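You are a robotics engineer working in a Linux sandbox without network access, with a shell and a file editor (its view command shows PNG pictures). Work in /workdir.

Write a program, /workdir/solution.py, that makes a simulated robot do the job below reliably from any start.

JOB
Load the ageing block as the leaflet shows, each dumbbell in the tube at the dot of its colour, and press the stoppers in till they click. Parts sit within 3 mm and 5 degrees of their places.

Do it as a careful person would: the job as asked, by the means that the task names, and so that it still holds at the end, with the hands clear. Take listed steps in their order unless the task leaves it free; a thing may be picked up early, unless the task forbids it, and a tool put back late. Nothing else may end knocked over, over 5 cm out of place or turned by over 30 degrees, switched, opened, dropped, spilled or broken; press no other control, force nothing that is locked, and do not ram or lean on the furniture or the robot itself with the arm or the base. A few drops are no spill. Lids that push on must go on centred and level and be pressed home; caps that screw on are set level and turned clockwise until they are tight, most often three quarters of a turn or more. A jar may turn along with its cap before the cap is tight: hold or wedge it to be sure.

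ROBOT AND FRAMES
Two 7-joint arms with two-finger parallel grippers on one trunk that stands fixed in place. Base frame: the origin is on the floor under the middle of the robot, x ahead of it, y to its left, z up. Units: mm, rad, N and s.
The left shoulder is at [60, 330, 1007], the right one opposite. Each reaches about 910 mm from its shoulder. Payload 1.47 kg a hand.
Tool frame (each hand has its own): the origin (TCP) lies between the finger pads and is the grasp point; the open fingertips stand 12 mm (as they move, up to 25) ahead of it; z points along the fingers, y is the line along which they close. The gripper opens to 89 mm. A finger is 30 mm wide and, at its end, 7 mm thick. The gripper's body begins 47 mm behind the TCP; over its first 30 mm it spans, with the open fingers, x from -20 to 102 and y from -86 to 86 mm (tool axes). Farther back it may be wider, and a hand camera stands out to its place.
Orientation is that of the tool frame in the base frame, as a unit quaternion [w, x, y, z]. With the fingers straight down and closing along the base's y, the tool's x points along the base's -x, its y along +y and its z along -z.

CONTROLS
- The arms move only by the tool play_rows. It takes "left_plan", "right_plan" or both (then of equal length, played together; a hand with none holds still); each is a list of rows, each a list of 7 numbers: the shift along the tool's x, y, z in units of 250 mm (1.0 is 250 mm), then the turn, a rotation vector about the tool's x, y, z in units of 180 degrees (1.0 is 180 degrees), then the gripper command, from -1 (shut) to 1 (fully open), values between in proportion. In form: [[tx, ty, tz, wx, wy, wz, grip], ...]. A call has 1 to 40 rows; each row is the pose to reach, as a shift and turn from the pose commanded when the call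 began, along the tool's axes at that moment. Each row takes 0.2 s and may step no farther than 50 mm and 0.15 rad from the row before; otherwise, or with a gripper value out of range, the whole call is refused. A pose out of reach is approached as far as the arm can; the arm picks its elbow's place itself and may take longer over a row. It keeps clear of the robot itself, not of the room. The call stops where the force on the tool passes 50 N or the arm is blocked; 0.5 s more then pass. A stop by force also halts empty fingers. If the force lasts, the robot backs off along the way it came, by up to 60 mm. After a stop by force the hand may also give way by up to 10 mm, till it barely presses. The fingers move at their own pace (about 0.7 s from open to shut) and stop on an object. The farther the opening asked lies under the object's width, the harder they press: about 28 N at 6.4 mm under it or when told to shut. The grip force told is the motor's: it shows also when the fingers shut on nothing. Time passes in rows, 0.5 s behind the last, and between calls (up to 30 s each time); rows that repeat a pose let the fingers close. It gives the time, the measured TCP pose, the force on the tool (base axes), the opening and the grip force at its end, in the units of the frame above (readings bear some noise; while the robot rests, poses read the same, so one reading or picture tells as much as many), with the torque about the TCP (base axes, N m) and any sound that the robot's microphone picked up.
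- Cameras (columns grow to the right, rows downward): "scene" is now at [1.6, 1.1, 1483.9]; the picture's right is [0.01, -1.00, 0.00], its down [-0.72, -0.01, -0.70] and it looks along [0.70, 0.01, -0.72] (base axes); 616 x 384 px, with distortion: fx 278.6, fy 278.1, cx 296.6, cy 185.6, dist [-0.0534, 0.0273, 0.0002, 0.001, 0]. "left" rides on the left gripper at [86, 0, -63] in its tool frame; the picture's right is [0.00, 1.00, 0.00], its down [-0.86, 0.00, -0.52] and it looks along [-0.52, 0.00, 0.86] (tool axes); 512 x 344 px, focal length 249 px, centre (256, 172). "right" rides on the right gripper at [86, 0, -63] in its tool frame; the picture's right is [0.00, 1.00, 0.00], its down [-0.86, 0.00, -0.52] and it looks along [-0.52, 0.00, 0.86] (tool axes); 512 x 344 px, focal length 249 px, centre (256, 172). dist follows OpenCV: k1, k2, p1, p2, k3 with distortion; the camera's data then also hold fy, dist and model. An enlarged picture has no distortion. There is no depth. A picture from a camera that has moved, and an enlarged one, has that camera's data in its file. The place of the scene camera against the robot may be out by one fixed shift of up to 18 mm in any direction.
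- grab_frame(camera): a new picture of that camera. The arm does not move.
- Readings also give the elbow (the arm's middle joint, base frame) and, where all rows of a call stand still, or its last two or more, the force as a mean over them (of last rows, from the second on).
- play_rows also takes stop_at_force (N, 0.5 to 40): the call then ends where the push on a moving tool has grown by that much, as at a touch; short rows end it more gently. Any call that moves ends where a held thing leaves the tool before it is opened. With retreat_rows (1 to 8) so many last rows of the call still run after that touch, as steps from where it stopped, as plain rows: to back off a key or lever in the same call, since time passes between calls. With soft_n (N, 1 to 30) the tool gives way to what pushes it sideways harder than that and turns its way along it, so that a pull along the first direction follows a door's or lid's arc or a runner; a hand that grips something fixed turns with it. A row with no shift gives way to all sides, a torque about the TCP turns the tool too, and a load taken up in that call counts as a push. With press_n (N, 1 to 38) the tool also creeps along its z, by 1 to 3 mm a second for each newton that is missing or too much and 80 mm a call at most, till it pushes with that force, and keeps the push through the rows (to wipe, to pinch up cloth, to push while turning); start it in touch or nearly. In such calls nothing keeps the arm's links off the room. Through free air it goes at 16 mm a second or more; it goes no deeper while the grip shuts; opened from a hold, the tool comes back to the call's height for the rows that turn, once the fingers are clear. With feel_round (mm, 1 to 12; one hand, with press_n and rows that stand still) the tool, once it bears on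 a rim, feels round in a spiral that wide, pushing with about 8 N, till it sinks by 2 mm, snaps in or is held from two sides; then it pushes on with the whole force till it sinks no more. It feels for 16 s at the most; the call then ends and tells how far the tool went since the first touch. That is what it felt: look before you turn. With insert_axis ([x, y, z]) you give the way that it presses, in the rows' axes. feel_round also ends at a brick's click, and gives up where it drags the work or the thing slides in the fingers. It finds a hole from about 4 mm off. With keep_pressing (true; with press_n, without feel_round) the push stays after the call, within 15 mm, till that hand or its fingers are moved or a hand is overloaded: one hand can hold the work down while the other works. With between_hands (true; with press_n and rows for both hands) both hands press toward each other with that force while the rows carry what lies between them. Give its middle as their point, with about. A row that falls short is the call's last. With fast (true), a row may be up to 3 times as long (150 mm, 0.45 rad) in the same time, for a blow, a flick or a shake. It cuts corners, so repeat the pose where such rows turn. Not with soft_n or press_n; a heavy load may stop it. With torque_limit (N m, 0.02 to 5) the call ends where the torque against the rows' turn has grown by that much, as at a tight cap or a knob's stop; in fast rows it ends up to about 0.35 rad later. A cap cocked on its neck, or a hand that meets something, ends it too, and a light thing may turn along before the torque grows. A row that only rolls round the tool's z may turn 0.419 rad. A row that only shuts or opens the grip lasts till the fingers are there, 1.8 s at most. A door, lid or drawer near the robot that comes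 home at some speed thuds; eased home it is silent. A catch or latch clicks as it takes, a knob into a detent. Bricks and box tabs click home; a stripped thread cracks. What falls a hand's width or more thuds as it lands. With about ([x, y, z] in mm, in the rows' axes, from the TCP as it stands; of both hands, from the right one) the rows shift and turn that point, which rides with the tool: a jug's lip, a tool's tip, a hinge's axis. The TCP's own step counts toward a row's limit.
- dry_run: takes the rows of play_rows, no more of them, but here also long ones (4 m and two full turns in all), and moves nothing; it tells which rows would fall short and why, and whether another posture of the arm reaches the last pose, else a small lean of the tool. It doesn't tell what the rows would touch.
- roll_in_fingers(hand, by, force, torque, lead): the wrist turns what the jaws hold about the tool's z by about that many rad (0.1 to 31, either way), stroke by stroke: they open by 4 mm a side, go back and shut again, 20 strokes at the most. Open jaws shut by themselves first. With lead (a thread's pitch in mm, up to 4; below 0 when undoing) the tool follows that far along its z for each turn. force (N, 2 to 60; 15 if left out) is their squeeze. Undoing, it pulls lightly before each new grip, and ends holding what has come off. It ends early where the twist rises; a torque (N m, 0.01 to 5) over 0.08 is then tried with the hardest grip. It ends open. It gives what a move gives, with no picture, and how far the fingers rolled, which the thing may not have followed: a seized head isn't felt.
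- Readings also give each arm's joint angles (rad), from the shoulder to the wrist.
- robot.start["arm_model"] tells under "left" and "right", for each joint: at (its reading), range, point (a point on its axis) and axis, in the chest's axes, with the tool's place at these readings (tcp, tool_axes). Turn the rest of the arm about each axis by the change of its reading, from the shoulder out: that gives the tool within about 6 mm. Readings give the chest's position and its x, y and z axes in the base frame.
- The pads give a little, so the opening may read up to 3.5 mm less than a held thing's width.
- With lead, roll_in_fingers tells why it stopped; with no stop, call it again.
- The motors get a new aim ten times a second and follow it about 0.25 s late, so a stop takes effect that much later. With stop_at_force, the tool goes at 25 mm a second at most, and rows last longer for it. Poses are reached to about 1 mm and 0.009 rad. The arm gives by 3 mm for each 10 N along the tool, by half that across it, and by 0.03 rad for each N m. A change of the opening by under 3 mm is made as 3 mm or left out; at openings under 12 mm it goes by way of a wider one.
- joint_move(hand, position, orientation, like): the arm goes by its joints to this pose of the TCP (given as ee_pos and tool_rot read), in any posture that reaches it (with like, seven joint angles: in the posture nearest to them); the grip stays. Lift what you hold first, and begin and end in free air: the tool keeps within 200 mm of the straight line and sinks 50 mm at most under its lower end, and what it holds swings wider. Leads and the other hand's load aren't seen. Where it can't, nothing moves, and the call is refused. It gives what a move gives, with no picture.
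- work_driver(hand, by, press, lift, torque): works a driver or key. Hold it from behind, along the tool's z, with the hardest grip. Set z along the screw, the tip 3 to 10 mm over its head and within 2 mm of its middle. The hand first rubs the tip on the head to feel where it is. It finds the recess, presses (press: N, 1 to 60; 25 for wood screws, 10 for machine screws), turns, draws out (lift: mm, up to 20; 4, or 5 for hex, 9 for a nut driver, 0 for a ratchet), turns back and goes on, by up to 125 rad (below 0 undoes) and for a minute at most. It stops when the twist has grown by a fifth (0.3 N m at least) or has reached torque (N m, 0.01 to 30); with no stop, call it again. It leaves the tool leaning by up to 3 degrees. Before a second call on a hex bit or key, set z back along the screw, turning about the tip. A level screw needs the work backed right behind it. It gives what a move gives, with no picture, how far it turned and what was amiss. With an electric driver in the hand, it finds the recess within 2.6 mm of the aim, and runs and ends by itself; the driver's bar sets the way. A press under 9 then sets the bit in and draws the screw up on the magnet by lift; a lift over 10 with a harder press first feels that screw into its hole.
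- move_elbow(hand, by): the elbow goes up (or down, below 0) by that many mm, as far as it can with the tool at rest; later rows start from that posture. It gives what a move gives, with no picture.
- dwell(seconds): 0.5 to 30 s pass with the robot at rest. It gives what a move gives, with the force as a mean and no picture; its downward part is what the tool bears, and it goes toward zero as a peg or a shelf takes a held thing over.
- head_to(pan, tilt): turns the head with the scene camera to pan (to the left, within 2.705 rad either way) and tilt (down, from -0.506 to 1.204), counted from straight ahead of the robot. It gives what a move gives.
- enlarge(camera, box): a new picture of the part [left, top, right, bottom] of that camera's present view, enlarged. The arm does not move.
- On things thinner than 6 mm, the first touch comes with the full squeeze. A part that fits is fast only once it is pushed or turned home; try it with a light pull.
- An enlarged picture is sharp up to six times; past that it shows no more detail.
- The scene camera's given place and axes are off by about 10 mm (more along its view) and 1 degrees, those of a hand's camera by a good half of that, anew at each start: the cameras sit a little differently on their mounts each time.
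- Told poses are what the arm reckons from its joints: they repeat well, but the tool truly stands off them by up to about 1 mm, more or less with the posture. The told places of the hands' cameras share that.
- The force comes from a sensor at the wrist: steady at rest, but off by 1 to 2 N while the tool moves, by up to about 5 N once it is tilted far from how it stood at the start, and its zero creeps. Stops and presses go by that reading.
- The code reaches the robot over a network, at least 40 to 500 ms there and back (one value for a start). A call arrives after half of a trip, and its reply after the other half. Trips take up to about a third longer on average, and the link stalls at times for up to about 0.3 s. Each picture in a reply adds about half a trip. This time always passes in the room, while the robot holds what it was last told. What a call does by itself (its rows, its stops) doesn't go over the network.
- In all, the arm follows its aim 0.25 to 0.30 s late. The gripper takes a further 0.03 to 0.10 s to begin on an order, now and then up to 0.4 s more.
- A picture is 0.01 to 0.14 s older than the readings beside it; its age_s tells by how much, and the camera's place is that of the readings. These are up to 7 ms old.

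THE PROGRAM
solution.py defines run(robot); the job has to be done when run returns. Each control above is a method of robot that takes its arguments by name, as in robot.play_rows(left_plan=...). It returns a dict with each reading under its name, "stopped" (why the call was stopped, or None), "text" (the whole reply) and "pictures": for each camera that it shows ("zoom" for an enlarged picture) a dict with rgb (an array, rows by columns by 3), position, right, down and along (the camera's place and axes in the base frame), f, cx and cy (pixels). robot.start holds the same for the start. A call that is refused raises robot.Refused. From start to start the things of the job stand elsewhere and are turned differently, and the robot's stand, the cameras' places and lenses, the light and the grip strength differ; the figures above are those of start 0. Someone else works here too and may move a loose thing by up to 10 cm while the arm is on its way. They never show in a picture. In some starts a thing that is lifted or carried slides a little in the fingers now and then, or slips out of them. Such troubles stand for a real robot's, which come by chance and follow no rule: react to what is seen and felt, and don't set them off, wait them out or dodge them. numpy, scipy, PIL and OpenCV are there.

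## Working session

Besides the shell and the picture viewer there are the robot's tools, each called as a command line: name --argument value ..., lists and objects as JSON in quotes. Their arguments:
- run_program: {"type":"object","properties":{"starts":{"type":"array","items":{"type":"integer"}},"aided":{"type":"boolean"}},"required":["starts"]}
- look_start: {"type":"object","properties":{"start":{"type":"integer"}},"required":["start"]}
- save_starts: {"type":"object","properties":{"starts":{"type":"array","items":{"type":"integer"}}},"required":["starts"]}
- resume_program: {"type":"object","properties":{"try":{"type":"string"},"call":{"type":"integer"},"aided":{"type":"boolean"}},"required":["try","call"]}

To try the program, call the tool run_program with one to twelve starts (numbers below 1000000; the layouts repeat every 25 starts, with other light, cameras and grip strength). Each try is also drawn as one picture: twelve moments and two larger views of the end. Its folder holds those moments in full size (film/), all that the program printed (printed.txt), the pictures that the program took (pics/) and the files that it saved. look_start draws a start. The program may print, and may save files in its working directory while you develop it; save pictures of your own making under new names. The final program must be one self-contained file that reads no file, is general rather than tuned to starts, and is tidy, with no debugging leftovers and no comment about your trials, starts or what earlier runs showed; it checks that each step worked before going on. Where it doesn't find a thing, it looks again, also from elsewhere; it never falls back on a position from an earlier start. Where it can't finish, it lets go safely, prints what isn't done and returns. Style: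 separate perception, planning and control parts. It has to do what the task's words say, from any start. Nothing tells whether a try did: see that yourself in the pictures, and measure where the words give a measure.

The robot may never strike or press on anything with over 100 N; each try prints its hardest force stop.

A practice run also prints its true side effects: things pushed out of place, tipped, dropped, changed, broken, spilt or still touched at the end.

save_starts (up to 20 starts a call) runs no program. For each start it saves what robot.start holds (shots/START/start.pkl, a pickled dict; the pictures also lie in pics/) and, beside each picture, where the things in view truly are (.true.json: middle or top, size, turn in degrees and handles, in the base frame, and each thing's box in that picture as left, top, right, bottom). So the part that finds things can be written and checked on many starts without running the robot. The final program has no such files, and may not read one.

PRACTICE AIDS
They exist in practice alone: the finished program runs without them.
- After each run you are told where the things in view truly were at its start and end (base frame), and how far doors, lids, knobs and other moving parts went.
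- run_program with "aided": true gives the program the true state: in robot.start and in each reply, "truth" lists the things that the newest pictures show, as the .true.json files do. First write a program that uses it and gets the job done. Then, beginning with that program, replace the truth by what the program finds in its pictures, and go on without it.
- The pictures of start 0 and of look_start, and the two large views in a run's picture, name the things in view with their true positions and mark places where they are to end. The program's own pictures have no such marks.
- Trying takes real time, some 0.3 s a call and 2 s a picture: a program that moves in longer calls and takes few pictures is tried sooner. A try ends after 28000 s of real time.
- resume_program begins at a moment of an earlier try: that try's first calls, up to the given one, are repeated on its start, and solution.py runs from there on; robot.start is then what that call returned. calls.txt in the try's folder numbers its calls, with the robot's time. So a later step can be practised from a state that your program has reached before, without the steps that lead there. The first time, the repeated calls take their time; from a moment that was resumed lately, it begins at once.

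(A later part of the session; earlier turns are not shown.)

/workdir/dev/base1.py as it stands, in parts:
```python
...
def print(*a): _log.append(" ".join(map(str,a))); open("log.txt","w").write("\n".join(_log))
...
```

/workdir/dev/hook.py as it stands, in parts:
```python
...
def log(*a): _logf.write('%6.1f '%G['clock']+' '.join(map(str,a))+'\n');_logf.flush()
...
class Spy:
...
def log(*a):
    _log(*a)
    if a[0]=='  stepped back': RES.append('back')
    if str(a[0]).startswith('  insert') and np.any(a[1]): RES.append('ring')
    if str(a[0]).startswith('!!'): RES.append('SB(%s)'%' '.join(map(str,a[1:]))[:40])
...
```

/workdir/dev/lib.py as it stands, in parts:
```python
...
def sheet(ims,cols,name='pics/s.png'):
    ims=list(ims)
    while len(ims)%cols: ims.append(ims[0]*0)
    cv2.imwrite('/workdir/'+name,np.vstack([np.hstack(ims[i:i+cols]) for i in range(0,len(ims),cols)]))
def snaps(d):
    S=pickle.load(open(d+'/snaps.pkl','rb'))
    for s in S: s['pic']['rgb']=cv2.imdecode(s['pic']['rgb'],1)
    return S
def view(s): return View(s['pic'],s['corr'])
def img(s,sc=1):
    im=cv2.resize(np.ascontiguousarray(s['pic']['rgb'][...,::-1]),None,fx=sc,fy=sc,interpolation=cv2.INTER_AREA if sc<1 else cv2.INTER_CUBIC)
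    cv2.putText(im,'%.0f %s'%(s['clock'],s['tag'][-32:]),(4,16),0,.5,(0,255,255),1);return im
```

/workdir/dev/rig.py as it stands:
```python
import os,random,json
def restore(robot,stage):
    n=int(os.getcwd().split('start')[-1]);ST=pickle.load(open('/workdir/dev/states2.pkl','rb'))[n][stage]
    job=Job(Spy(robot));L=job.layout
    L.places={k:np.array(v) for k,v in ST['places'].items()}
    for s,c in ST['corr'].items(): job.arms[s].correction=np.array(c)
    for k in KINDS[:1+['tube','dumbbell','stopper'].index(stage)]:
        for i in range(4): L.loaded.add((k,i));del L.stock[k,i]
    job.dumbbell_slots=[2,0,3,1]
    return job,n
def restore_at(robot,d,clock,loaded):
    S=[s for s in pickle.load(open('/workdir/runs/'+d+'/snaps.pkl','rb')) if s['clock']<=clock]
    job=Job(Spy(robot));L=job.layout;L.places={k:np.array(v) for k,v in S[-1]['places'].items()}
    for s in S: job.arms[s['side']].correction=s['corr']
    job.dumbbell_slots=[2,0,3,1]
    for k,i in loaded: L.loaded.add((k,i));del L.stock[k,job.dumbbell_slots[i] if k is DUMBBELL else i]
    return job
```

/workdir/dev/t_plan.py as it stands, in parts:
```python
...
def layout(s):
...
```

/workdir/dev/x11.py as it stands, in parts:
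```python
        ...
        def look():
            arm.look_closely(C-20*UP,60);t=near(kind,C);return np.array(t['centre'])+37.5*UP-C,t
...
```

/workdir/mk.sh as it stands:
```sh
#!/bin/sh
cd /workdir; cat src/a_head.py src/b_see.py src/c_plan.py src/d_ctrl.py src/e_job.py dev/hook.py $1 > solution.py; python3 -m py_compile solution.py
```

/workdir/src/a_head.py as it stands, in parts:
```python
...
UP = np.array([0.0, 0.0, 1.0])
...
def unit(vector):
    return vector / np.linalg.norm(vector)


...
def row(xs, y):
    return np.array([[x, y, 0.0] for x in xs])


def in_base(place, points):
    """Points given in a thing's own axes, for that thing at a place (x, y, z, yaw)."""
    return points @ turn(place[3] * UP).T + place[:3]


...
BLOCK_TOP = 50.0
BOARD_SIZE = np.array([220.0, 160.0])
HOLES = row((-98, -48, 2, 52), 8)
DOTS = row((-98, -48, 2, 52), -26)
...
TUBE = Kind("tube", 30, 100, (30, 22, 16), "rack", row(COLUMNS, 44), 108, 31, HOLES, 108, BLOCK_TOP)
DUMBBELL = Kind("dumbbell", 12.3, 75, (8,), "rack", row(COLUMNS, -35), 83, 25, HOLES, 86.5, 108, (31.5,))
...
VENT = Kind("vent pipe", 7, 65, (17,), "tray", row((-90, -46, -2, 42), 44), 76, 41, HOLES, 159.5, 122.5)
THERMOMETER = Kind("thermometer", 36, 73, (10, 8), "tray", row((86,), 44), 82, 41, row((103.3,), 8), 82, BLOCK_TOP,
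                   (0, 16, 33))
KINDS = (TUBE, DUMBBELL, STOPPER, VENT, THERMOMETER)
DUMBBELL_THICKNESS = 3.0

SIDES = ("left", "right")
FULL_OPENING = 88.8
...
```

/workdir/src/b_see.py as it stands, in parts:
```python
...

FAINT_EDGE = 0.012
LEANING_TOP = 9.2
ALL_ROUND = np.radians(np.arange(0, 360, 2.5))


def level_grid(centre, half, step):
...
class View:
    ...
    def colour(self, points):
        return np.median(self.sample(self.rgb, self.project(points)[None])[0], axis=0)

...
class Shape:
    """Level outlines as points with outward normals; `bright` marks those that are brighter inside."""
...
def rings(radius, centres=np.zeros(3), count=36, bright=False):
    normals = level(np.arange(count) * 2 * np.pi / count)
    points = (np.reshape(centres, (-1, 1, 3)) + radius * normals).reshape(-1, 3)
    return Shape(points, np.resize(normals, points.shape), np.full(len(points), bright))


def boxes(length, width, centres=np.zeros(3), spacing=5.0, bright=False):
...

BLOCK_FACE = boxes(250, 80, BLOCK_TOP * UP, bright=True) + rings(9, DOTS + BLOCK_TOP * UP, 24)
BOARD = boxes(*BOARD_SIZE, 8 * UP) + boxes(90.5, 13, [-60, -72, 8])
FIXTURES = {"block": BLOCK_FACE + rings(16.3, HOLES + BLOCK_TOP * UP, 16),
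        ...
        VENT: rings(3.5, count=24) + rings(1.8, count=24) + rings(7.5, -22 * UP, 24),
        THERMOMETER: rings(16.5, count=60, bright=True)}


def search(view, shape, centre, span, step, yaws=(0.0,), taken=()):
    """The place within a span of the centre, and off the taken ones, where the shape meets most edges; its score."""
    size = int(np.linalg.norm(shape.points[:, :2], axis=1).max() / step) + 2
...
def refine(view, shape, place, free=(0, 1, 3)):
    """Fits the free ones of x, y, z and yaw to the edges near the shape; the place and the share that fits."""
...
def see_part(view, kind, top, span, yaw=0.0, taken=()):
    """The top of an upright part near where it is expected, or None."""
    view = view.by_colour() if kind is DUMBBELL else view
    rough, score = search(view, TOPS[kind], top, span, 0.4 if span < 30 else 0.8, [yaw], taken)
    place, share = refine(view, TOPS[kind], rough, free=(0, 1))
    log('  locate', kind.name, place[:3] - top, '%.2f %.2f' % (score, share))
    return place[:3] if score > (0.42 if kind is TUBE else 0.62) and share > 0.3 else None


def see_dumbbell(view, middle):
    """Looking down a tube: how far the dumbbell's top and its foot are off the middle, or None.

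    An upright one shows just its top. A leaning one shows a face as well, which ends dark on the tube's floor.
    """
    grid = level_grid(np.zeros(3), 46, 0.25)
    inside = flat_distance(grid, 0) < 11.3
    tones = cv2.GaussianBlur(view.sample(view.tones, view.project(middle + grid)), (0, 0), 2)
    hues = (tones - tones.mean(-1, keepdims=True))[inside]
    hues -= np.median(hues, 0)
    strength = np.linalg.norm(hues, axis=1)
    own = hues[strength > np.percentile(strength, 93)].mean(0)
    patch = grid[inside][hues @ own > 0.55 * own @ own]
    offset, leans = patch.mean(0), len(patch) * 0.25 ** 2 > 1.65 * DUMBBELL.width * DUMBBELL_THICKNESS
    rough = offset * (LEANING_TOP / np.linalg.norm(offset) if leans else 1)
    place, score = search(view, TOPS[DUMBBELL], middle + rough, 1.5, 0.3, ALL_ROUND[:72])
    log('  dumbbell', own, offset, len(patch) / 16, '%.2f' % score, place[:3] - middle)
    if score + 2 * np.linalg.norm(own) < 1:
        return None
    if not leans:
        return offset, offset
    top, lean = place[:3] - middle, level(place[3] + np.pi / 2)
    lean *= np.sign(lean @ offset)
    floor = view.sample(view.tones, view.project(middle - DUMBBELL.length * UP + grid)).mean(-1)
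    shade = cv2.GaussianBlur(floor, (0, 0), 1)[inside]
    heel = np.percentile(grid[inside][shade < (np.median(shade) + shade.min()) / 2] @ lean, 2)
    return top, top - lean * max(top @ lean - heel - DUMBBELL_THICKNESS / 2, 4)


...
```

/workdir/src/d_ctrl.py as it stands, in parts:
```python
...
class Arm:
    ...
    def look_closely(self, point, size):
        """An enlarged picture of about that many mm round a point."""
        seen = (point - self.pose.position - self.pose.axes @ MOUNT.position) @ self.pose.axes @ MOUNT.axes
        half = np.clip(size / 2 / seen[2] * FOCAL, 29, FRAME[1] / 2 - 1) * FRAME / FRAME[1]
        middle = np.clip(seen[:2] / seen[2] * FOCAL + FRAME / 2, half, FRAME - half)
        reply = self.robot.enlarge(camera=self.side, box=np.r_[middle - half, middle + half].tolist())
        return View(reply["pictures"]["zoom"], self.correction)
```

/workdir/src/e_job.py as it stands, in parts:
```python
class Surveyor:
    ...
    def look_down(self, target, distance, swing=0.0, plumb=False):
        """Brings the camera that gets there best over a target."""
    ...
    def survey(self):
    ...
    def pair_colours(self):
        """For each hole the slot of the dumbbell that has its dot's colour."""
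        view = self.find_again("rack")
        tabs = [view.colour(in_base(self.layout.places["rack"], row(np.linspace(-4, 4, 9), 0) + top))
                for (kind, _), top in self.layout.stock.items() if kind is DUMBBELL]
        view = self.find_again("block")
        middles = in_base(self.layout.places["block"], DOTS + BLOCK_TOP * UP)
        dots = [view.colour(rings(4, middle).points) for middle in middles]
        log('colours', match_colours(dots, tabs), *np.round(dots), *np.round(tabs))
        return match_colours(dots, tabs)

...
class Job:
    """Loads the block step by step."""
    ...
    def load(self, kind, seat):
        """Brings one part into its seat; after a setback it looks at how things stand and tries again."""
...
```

```bash
cd /workdir && ls runs | tr '\n' ' ' | head -c 3000; echo; grep -H "isn't in the fingers" runs/*/printed.txt | cut -c1-150; echo; grep -H "SETBACK" runs/0[3-7]*/log.txt | grep -v fingers | cut -c1-150 | head -30
```

```text
002_start0 003_start0 004_start0 005_start0 006_start0 007_start1 007_start10 007_start11 007_start2 007_start3 007_start4 007_start5 007_start6 007_start7 007_start8 007_start9 008_start3 009_start2 010_start2 011_start11 012_start9 013_start5 013_start9 014_start0 014_start1 014_start3 014_start4 014_start5 014_start6 014_start7 014_start8 015_start9 016_start9 017_start10 017_start11 017_start25 017_start26 017_start27 017_start28 017_start29 017_start32 017_start33 018_start30 018_start34 019_start30 019_start34 020_start30 020_start34 021_start34 022_start34 023_start34 024_start34 025_start50 025_start51 025_start52 025_start53 025_start54 025_start56 025_start57 025_start58 025_start60 025_start61 026_start51 027_start51 028_start56 029_start56 030_start56 031_start50 031_start54 031_start56 031_start61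 032_start50 033_start75 033_start76 033_start78 033_start79 033_start81 033_start86 034_start100 034_start101 034_start102 034_start103 034_start104 034_start105 034_start106 034_start107 034_start108 034_start109 034_start110 034_start111 035_start125 035_start127 036_start150 036_start152 037_start108 038_start12 038_start13 038_start14 038_start15 038_start16 039_start12 040_start15 041_start12 042_start12 043_start15 044_start15 045_start105 046_start105 047_start105 048_start111 049_start111 050_start106 051_start106 052_start111 053_start111 054_start111 055_start111 056_start111 057_start111 058_start111 059_start111 060_start126 060_start127 060_start128 060_start129 060_start130 060_start131 060_start132 060_start133 061_start128 062_start128 063_start128 064_start128 065_start128 066_start128 067_start128 068_start128 069_start130 070_start133 071_start130 072_start133 073_start111 074_start105 075_start106 076_start132 
runs/037_start108/printed.txt:Setback with stopper 1: it isn't in the fingers. Looking again.
runs/037_start108/printed.txt:Setback with stopper 2: it isn't in the fingers. Looking again.
runs/037_start108/printed.txt:Setback with stopper 4: it isn't in the fingers. Looking again.
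runs/037_start108/printed.txt:U0 SB(stopper 0 it isn't in the fingers) U0 SB(stopper 1 it isn't in the fingers) U0 SB(stopper 3 it isn't in the finger
runs/060_start132/printed.txt:Setback with dumbbell 2: it isn't in the fingers. Looking again.
runs/060_start132/printed.txt:Setback with dumbbell 2: it isn't in the fingers. Looking again.
runs/060_start132/printed.txt:ring U0 U0 heard SB(dumbbell 1 stopped in row 10 (left hand)) SB(dumbbell 1 it isn't where it was) SB(dumbbell 1 it isn'

runs/031_start50/log.txt: 957.1 !! SETBACK stopper 1 it isn't where it was
runs/031_start50/log.txt:1505.6 !! SETBACK thermometer 0 the block isn't where it was
runs/031_start54/log.txt: 543.9 !! SETBACK dumbbell 3 the arm fell short
runs/031_start61/log.txt: 492.9 !! SETBACK dumbbell 0 stopped in row 4 (left hand): the held thing left the tool; the commanded pose is now the measur
runs/031_start61/log.txt:1585.7 !! SETBACK vent pipe 0 the block isn't where it was
runs/031_start61/log.txt:1711.0 !! SETBACK vent pipe 0 the block isn't where it was
runs/031_start61/log.txt:1843.7 !! SETBACK vent pipe 0 the block isn't where it was
runs/031_start61/log.txt:1981.7 !! SETBACK vent pipe 0 the block isn't where it was
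runs/032_start50/log.txt:1505.4 !! SETBACK thermometer 0 the block isn't where it was
runs/033_start86/log.txt: 902.1 !! SETBACK stopper 1 it isn't where it was
runs/034_start104/log.txt:1262.2 !! SETBACK stopper 1 it isn't where it was
runs/034_start105/log.txt:1096.3 !! SETBACK stopper 3 it isn't where it was
runs/035_start125/log.txt:1638.7 !! SETBACK thermometer 0 it isn't seen in its seat
runs/035_start127/log.txt:2119.7 !! SETBACK thermometer 0 it isn't seen in its seat
runs/060_start127/log.txt:1213.3 !! SETBACK stopper 3 it isn't where it was
runs/060_start128/log.txt:1236.7 !! SETBACK stopper 1 it isn't where it was
runs/060_start129/log.txt:1226.0 !! SETBACK stopper 1 it isn't where it was
runs/060_start132/log.txt: 632.7 !! SETBACK dumbbell 1 stopped in row 10 (left hand): the held thing left the tool; the commanded pose is now the meas
runs/060_start132/log.txt: 672.2 !! SETBACK dumbbell 1 it isn't where it was
runs/060_start132/log.txt:1163.2 !! SETBACK stopper 2 stopped in row 7 (right hand): the held thing left the tool; the commanded pose is now the measu
```

```bash
cd /workdir && cat dev/lib.py dev/inspect_end.py; ls dev; sed -n '360,370p' runs/060_start132/calls.txt | cut -c1-200; sed -n '828,838p' runs/038_start12/calls.txt | cut -c1-200
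```

```text
import pickle,glob,sys,time
for f in ('a_head','b_see','c_plan'): exec(open(f'/workdir/src/{f}.py').read())
np.set_printoptions(precision=2,suppress=True,linewidth=220)
def log(*a): pass
def load(d): return pickle.load(open(d+'/data.pkl','rb'))
def tr(T,n): return sorted([t for t in T if t['name']==n and t['centre'][1]<620],key=lambda t:-t['centre'][1])
def draw(view,shape,sc=2,col=(0,255,0),im=None):
    if im is None: im=cv2.resize(view.rgb[...,::-1].astype('u1'),None,fx=sc,fy=sc,interpolation=cv2.INTER_CUBIC)
    for p in view.project(shape.points): cv2.circle(im,tuple(int(round(v)) for v in (p+.5)*sc-.5),1 if sc>1 else 0,col,-1)
    return im
def sheet(ims,cols,name='pics/s.png'):
    ims=list(ims)
    while len(ims)%cols: ims.append(ims[0]*0)
    cv2.imwrite('/workdir/'+name,np.vstack([np.hstack(ims[i:i+cols]) for i in range(0,len(ims),cols)]))
def snaps(d):
    S=pickle.load(open(d+'/snaps.pkl','rb'))
    for s in S: s['pic']['rgb']=cv2.imdecode(s['pic']['rgb'],1)
    return S
def view(s): return View(s['pic'],s['corr'])
def img(s,sc=1):
    im=cv2.resize(np.ascontiguousarray(s['pic']['rgb'][...,::-1]),None,fx=sc,fy=sc,interpolation=cv2.INTER_AREA if sc<1 else cv2.INTER_CUBIC)
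    cv2.putText(im,'%.0f %s'%(s['clock'],s['tag'][-32:]),(4,16),0,.5,(0,255,255),1);return im
# dev: resumed at the end of a try; reports the true offsets (mm, block axes) and tilts of every part
def run(robot):
    job=Job(Spy(robot));L=job.layout;seen={}
    def take():
        for t in G['truth']: seen[t['name'],tuple(t['centre'])]=t
    G['truth']=robot.grab_frame(camera='scene')['truth'];take()
    B=[t for t in G['truth'] if t['name']=='ageing block'][0]
    L.places['block']=b=np.array([*B['centre'][:2],830,np.radians(B['yaw'])]);L.stock={};L.loaded={(k,s) for k in KINDS for s in range(len(k.seats))}
    mid=in_base(b,np.array([-23,8,70.]));opts=[]
    for y in (150,300,450,600):
        for side,sg in zip(SIDES,(1,-1)):
            p=np.array([400.,sg*y,1080.]);h=np.arctan2(*(mid-p)[1::-1]);opts.append((abs(abs(wrapped(h-b[3],np.pi))-0.9),side,Pose(p,tool_axes(h,np.radians(76)))))
    for c,side,pose in sorted(opts,key=lambda o:o[0]):
        arm=job.surveyor.use(side);arm.get_ready()
        if not arm.can_follow(pose): continue
        arm.move(pose);arm.rest_force();arm.look();take()
        for k in range(4): arm.look_closely(L.seat_top(DUMBBELL,k)-10*UP,70);take()
        arm.park()
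        if sum(n=='small dumbbell' for n,_ in seen)>=4: break
    for kind in KINDS:
        o=[]
        for s in range(len(kind.seats)):
            c=L.seat_top(kind,s)-kind.length/2*UP;T=[t for (n,p),t in seen.items() if n==NAMES[kind] and np.linalg.norm(p-c)<20]
            if not T: o.append('?');continue
            e=(T[-1]['centre']-c)@turn(b[3]*UP)
            o.append('(%.1f,%.1f)/%d'%(*e[:2],T[-1]['tilt']) if kind is DUMBBELL else '%.1f/%d'%(np.linalg.norm(e),T[-1]['tilt']))
        print(kind.name,*o,end='; ')
    pickle.dump(G['snaps'],open('snaps.pkl','wb'))
base0.py
base1.py
cal.pkl
collect.py
dbg.py
dbias.py
dlook.py
drop.py
drops.jsonl
dstat.py
dtrack.py
dwide.py
fing.py
glass.py
hook.py
inspect_end.py
layouts.pkl
lib.py
lifts.jsonl
mkst2.py
mkstate.py
mkstates.py
modes.json
mv.py
p0.py
peek.py
pl.py
rig.py
sn.py
snaps.py
sshift.py
state.py
states.pkl
states2.pkl
t1.py
t10.py
t11.py
t12.py
t13.py
t2.py
t3.py
t4.py
t5.py
t6.py
t7.py
t8.py
t9.py
t_cal.py
t_geo.py
t_plan.py
t_th.py
t_th2.py
t_th3.py
t_th4.py
t_which.py
table.py
tjob.py
tl.py
trials.json
tubeviews.pkl
turnblock.py
variants.json
when.py
x1.py
x10.py
x11.py
x12.py
x13.py
x14.py
x15.py
x2.py
x3.py
x4.py
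x5.py
x6.py
x7.py
x8.py
x9.py
360 627.0 s play_rows
361 628.8 s play_rows
362 631.4 s play_rows
363 632.7 s play_rows
364 634.1 s play_rows
365 635.7 s play_rows
366 637.1 s play_rows
367 637.3 s grab_frame
368 639.3 s play_rows
369 640.5 s play_rows
370 641.8 s play_rows
828 1219.6 s play_rows
829 1221.8 s play_rows
830 1222.8 s play_rows
831 1226.3 s play_rows
832 1228.3 s play_rows
833 1229.1 s joint_move
834 1232.7 s play_rows
835 1234.7 s play_rows
836 1234.8 s grab_frame
837 1236.4 s play_rows
838 1237.6 s play_rows
```

```bash
cd /workdir && python3 - <<'EOF'
import re
def sub(f, old, new):
    s=open(f).read(); assert s.count(old)==1,(f,old,s.count(old)); open(f,'w').write(s.replace(old,new))
A,B,C,D,E=['src/'+n+'.py' for n in ('a_head','b_see','c_plan','d_ctrl','e_job')]
sub(A,'''DUMBBELL_THICKNESS = 3.0
''','''DUMBBELL_THICKNESS = 3.0
AXIS_WHEN_LYING = {DUMBBELL: 1.5, VENT: 7.5}
''')
sub(A,'''BOARD_SIZE = np.array([220.0, 160.0])
''','''BOARD_SIZE, BOARD_TOP = np.array([220.0, 160.0]), 8.0
''')
sub(B,'''BOARD = boxes(*BOARD_SIZE, 8 * UP) + boxes(90.5, 13, [-60, -72, 8])''','''BOARD = boxes(*BOARD_SIZE, BOARD_TOP * UP) + boxes(90.5, 13, [-60, -72, BOARD_TOP])''')
sub(B,'''BLOCK_FACE = boxes(''','''def silhouette(lengths, half_widths, height):
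    """The outline of a part that lies along x, from its half widths at rising x."""
    side = np.column_stack([lengths, half_widths, np.full(len(lengths), height)])
    corners = np.vstack([side * [1, -1, 1], side[::-1]])
    edges = np.roll(corners, -1, 0) - corners
    points = (corners[:, None] + edges[:, None] * np.linspace(0.15, 0.85, 6)[:, None]).reshape(-1, 3)
    return Shape(points, np.repeat([unit(np.cross(edge, UP)) for edge in edges], 6, 0), np.full(len(points), False))


BLOCK_FACE = boxes(''')
sub(B,'''        THERMOMETER: rings(16.5, count=60, bright=True)}
''','''        THERMOMETER: rings(16.5, count=60, bright=True)}
SILHOUETTES = {DUMBBELL: silhouette((-37.5, -25, -18.7, -12.5, 12.5, 18.7, 25, 37.5),
                                    (6.2, 6.2, 3.5, 2, 2, 3.5, 6.2, 6.2), DUMBBELL_THICKNESS / 2),
               VENT: silhouette((-32.5, -4.5, -4.5, 10.5, 10.5, 32.5), (3.5, 3.5, 7.5, 7.5, 3.5, 3.5), 0.0)}
''')
sub(B,'''    log('  locate', kind.name, place[:3] - top, '%.2f %.2f' % (score, share))
''','''    log('  locate', kind.name, place[:3] - top, '%.2f %.2f' % (score, share))
    if kind is DUMBBELL:
        own, around = view.colour(in_base(place, TAB_LINE)), view.colour(rings(12, place[:3]).points)
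        if np.ptp(np.log((own + 20) / (around + 20))) < FAINT_HUE:
            return None
''')
sub(B,'''FAINT_EDGE = 0.012
''','''FAINT_EDGE, FAINT_HUE = 0.012, 0.12
''')
sub(B,'''ALL_ROUND = np.radians(np.arange(0, 360, 2.5))
''','''ALL_ROUND = np.radians(np.arange(0, 360, 2.5))
TAB_LINE = row(np.linspace(-4, 4, 9), 0)
''')
sub(E,'''in_base(self.layout.places["rack"], row(np.linspace(-4, 4, 9), 0) + top)''','''in_base(self.layout.places["rack"], TAB_LINE + top)''')
sub(B,'''def see_dumbbell(view, middle):''','''def see_lying(view, kind, spot, span):
    """The place of a part that lies near a spot, with the yaw from its lower end to its top, or None."""
    rough, score = search(view, SILHOUETTES[kind], spot, span, 0.6 if span < 30 else 1.4, ALL_ROUND)
    place, share = refine(view, SILHOUETTES[kind], rough)
    log('  lying', kind.name, place, '%.2f %.2f' % (score, share))
    return place if score > 0.5 else None


def see_dumbbell(view, middle):''')
EOF
cat > dev/x16.py <<'EOF'
# dev: pictures of lying parts
def setup(robot):
    n=int(os.getcwd().split('start')[-1])
    if n==132:
        job=restore_at(robot,'060_start132',635,[(TUBE,i) for i in range(4)]+[(DUMBBELL,3),(DUMBBELL,2)]);return job,DUMBBELL
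    job=Job(Spy(robot));f='/workdir/dev/st%d.pkl'%n
    if os.path.exists(f):
        P,C=pickle.load(open(f,'rb'));job.layout.places=P
        for s in SIDES: job.arms[s].correction=C[s]
    else:
        job.surveyor.survey();pickle.dump((job.layout.places,{s:job.arms[s].correction for s in SIDES}),open(f,'wb'))
    job.dumbbell_slots=[2,0,3,1]
    for k in KINDS[:3]:
        for i in range(4): job.layout.loaded.add((k,i));del job.layout.stock[k,i]
    return job,VENT
def run(robot):
    try:
        job,kind=setup(robot);L=job.layout
        board,block=(L.places[n][:3] for n in (kind.board,'block'))
        for share,x in itertools.product((0.5,0,1),(0,-120)):
            spot=board+share*(block-board)+[x,0,AXIS_WHEN_LYING[kind]]
            arm=job.surveyor.look_down(spot,260);v=arm.look();G['tag']='wide'
            p=see_lying(v,kind,spot,180)
            if p is not None: see_lying(arm.look_closely(p[:3],110),kind,p[:3],10)
        for t in robot.grab_frame(camera='scene')['truth']: log(t)
    except Exception as e: log(traceback.format_exc());print('EXC',repr(e)[:80])
    pickle.dump(G['snaps'],open('snaps.pkl','wb'))
EOF
./mk.sh "dev/rig.py dev/x16.py"; grep -n "Setback\|Giving" runs/038_start12/printed.txt
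```

```text
1:Setback with vent pipe 3: stopped in row 9 (right hand): the held thing left the tool; the commanded pose is now the measured one. Looking again.
2:Setback with vent pipe 4: there is none within reach. Looking again.
3:Setback with vent pipe 4: there is none within reach. Looking again.
4:Setback with vent pipe 4: there is none within reach. Looking again.
5:Setback with vent pipe 4: there is none within reach. Looking again.
6:Giving up vent pipe 4: all attempts failed.
```

resume_program --try "060_start132" --call 364 --aided true

```text
start 132: the program ran to its end; ended at 684 s after 37 calls; force stops 0; side effects: none; picture: runs/077_start132/film.png
truly, at the start (base frame, mm): ageing block middle [627.0, 96.0, 855.0], turned -105.0 degrees; ageing tube middle [721.0, 502.0, 888.0], turned -78.0 degrees; vent pipe middle [667.0, -123.0, 873.0], turned -97.0 degrees; ageing tube middle [732.0, 449.0, 888.0], turned -78.0 degrees; small dumbbell middle [643.0, 486.0, 875.0], turned -78.0 degrees; vent pipe middle [662.0, -166.0, 873.0], turned -97.0 degrees; ageing tube middle [742.0, 396.0, 888.0], turned -78.0 degrees; vent pipe middle [657.0, -210.0, 873.0], turned -97.0 degrees; ageing tube middle [753.0, 343.0, 888.0], turned -78.0 degrees; vent pipe middle [652.0, -254.0, 873.0], turned -97.0 degrees; dial thermometer middle [647.0, -298.0, 875.0], turned -97.0 degrees; stopper middle [590.0, -123.0, 851.0], turned -97.0 degrees; stopper middle [584.0, -176.0, 851.0], turned -97.0 degrees; stopper middle [578.0, -230.0, 851.0], turned -97.0 degrees; stopper middle [572.0, -284.0, 851.0], turned -97.0 degrees; guide bar middle [604.0, 785.0, 851.0], turned -90.0 degrees
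truly, at the end (base frame, mm): ageing block middle [627.0, 96.0, 855.0], turned -105.0 degrees; ageing tube middle [634.0, 91.0, 888.0], turned -69.0 degrees; vent pipe middle [667.0, -123.0, 873.0], turned -97.0 degrees; ageing tube middle [621.0, 44.0, 888.0], turned -109.0 degrees; small dumbbell middle [687.0, 285.0, 831.0], turned -82.0 degrees; vent pipe middle [662.0, -166.0, 873.0], turned -97.0 degrees; ageing tube middle [647.0, 141.0, 888.0], turned -99.0 degrees; small dumbbell middle [634.0, 92.0, 879.0], turned -105.0 degrees; vent pipe middle [657.0, -210.0, 873.0], turned -97.0 degrees; ageing tube middle [661.0, 188.0, 888.0], turned -113.0 degrees; small dumbbell middle [622.0, 42.0, 879.0], turned -106.0 degrees; vent pipe middle [652.0, -254.0, 873.0], turned -97.0 degrees; dial thermometer middle [647.0, -298.0, 875.0], turned -97.0 degrees; stopper middle [590.0, -123.0, 851.0], turned -97.0 degrees; stopper middle [584.0, -176.0, 851.0], turned -97.0 degrees; stopper middle [578.0, -230.0, 851.0], turned -97.0 degrees
truly, parts that move: third island drawer slides from 0 (shut) to 360 (open) mm: 0 at the start, 0 to 0 on the way, 0 at the end
```

resume_program --try "038_start12" --call 833 --aided true

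```text
start 12: the program ran to its end; ended at 1391 s after 120 calls; force stops 0; side effects: none; picture: runs/078_start12/film.png
truly, at the start (base frame, mm): ageing block middle [686.0, 62.0, 855.0], turned -116.0 degrees; ageing tube middle [725.0, 408.0, 888.0], turned -101.0 degrees; small dumbbell middle [627.0, 317.0, 875.0], turned -101.0 degrees; vent pipe middle [745.0, -168.0, 873.0], turned -88.0 degrees; ageing tube middle [714.0, 355.0, 888.0], turned -101.0 degrees; small dumbbell middle [647.0, 423.0, 875.0], turned -101.0 degrees; vent pipe middle [747.0, -212.0, 873.0], turned -88.0 degrees; ageing tube middle [704.0, 302.0, 888.0], turned -101.0 degrees; small dumbbell middle [616.0, 264.0, 875.0], turned -101.0 degrees; vent pipe middle [748.0, -256.0, 873.0], turned -88.0 degrees; ageing tube middle [694.0, 249.0, 888.0], turned -101.0 degrees; small dumbbell middle [637.0, 370.0, 875.0], turned -101.0 degrees; vent pipe middle [750.0, -300.0, 873.0], turned -88.0 degrees; dial thermometer middle [752.0, -345.0, 875.0], turned -88.0 degrees; stopper middle [670.0, -180.0, 851.0], turned -88.0 degrees; stopper middle [672.0, -234.0, 851.0], turned -88.0 degrees
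truly, at the end (base frame, mm): ageing block middle [686.0, 62.0, 855.0], turned -116.0 degrees; ageing tube middle [671.0, 12.0, 888.0], turned -126.0 degrees; small dumbbell middle [737.0, 147.0, 879.0], turned -116.0 degrees; ageing tube middle [692.0, 57.0, 888.0], turned -116.0 degrees; small dumbbell middle [715.0, 103.0, 879.0], turned -116.0 degrees; ageing tube middle [714.0, 102.0, 888.0], turned -116.0 degrees; small dumbbell middle [691.0, 54.0, 879.0], turned -117.0 degrees; vent pipe middle [731.0, -99.0, 838.0], turned -111.0 degrees; ageing tube middle [736.0, 147.0, 888.0], turned -105.0 degrees; small dumbbell middle [670.0, 12.0, 879.0], turned -117.0 degrees; vent pipe middle [750.0, -300.0, 873.0], turned -88.0 degrees; dial thermometer middle [752.0, -345.0, 875.0], turned -88.0 degrees; stopper middle [736.0, 147.0, 939.0], turned -65.0 degrees; stopper middle [714.0, 102.0, 939.0], turned -88.0 degrees; stopper middle [692.0, 57.0, 939.0], turned -78.0 degrees; stopper middle [671.0, 12.0, 939.0], turned -59.0 degrees
```

```bash
cd /workdir && grep -h "lying" runs/077_start132/log.txt runs/078_start12/log.txt | cut -c1-200; grep -h "small dumbbell\|vent" runs/07[78]*/log.txt | grep "{" | cut -c1-220 | head -12; python3 - <<'EOF'
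exec(open('dev/lib.py').read())
ims=[]
for d in ('runs/077_start132','runs/078_start12'):
    S=[s for s in snaps(d) if s['tag'].startswith('wide')]
    print(len(S))
    ims+=[cv2.resize(img(s),(384,258),interpolation=cv2.INTER_AREA) for s in S]
sheet(ims,4)
EOF
```

```text
 639.6   lying dumbbell [687.96 284.88 832.04   0.14] 1.30 1.00
 639.6   lying dumbbell [687.99 284.88 832.04   0.14] 1.34 1.00
 647.8   lying dumbbell [687.61 285.13 832.04   0.14] 1.20 0.95
 647.8   lying dumbbell [687.59 285.14 832.04   0.14] 1.34 1.00
 656.8   lying dumbbell [703.02 495.43 832.04   1.56] 0.88 0.75
 656.8   lying dumbbell [702.98 495.3  832.04   1.56] 0.67 0.46
 665.0   lying dumbbell [687.5  285.5  832.04   0.14] 1.09 1.00
 665.0   lying dumbbell [687.82 285.77 832.04   0.14] 1.22 1.00
 673.8   lying dumbbell [497.12  77.9  832.04   1.57] 0.70 0.60
 673.8   lying dumbbell [497.19  77.88 832.04   1.57] 0.60 0.46
 682.0   lying dumbbell [609.86 119.16 832.04   1.49] 0.70 0.66
 682.0   lying dumbbell [608.89 116.53 832.04   1.53] 0.55 0.33
1342.7   lying vent pipe [728.91 -99.03 837.73   2.76] 0.98 0.93
1342.7   lying vent pipe [728.69 -98.65 837.73   2.83] 0.93 0.56
1350.8   lying vent pipe [731.21 -99.42 837.73   2.75] 0.84 0.68
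1350.8   lying vent pipe [730.51 -98.9  837.73   2.77] 0.67 0.49
1359.3   lying vent pipe [727.93 -97.37 837.73   2.78] 0.98 0.92
1359.3   lying vent pipe [727.88 -97.85 837.73   2.83] 0.87 0.65
1367.5   lying vent pipe [ 623.58 -163.78  837.73    0.02] 0.50 0.50
1380.5   lying vent pipe [729.87 -99.01 837.73   2.77] 0.92 0.72
1380.5   lying vent pipe [730.83 -99.05 837.73   2.82] 0.74 0.50
1388.9   lying vent pipe [429.39  69.77 837.73   3.93] 0.47 0.57
 682.0 {'name': 'vent pipe', 'centre': [667.0, -123.0, 873.0], 'size': [15.0, 15.0, 65.0], 'yaw': -97.0, 'tilt': 0, 'foot_top_z': [841.0, 906.0]}
 682.0 {'name': 'small dumbbell', 'centre': [687.0, 285.0, 831.0], 'size': [12.0, 3.0, 75.0], 'yaw': -82.0, 'tilt': 90, 'foot_top_z': [830.0, 833.0]}
 682.0 {'name': 'vent pipe', 'centre': [662.0, -166.0, 873.0], 'size': [15.0, 15.0, 65.0], 'yaw': -97.0, 'tilt': 0, 'foot_top_z': [841.0, 906.0]}
 682.0 {'name': 'small dumbbell', 'centre': [634.0, 92.0, 879.0], 'size': [12.0, 3.0, 75.0], 'yaw': -105.0, 'tilt': 0, 'foot_top_z': [842.0, 917.0]}
 682.0 {'name': 'vent pipe', 'centre': [657.0, -210.0, 873.0], 'size': [15.0, 15.0, 65.0], 'yaw': -97.0, 'tilt': 0, 'foot_top_z': [841.0, 906.0]}
 682.0 {'name': 'small dumbbell', 'centre': [622.0, 42.0, 879.0], 'size': [12.0, 3.0, 75.0], 'yaw': -106.0, 'tilt': 0, 'foot_top_z': [842.0, 917.0]}
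 682.0 {'name': 'vent pipe', 'centre': [652.0, -254.0, 873.0], 'size': [15.0, 15.0, 65.0], 'yaw': -97.0, 'tilt': 0, 'foot_top_z': [841.0, 906.0]}
1388.9 {'name': 'small dumbbell', 'centre': [737.0, 147.0, 879.0], 'size': [12.0, 3.0, 75.0], 'yaw': -116.0, 'tilt': 0, 'foot_top_z': [842.0, 917.0]}
1388.9 {'name': 'small dumbbell', 'centre': [715.0, 103.0, 879.0], 'size': [12.0, 3.0, 75.0], 'yaw': -116.0, 'tilt': 0, 'foot_top_z': [842.0, 917.0]}
1388.9 {'name': 'small dumbbell', 'centre': [691.0, 54.0, 879.0], 'size': [12.0, 3.0, 75.0], 'yaw': -117.0, 'tilt': 0, 'foot_top_z': [842.0, 917.0]}
1388.9 {'name': 'vent pipe', 'centre': [731.0, -99.0, 838.0], 'size': [15.0, 15.0, 65.0], 'yaw': -111.0, 'tilt': 90, 'foot_top_z': [827.0, 848.0]}
1388.9 {'name': 'small dumbbell', 'centre': [670.0, 12.0, 879.0], 'size': [12.0, 3.0, 75.0], 'yaw': -117.0, 'tilt': 0, 'foot_top_z': [842.0, 917.0]}
11
9
```

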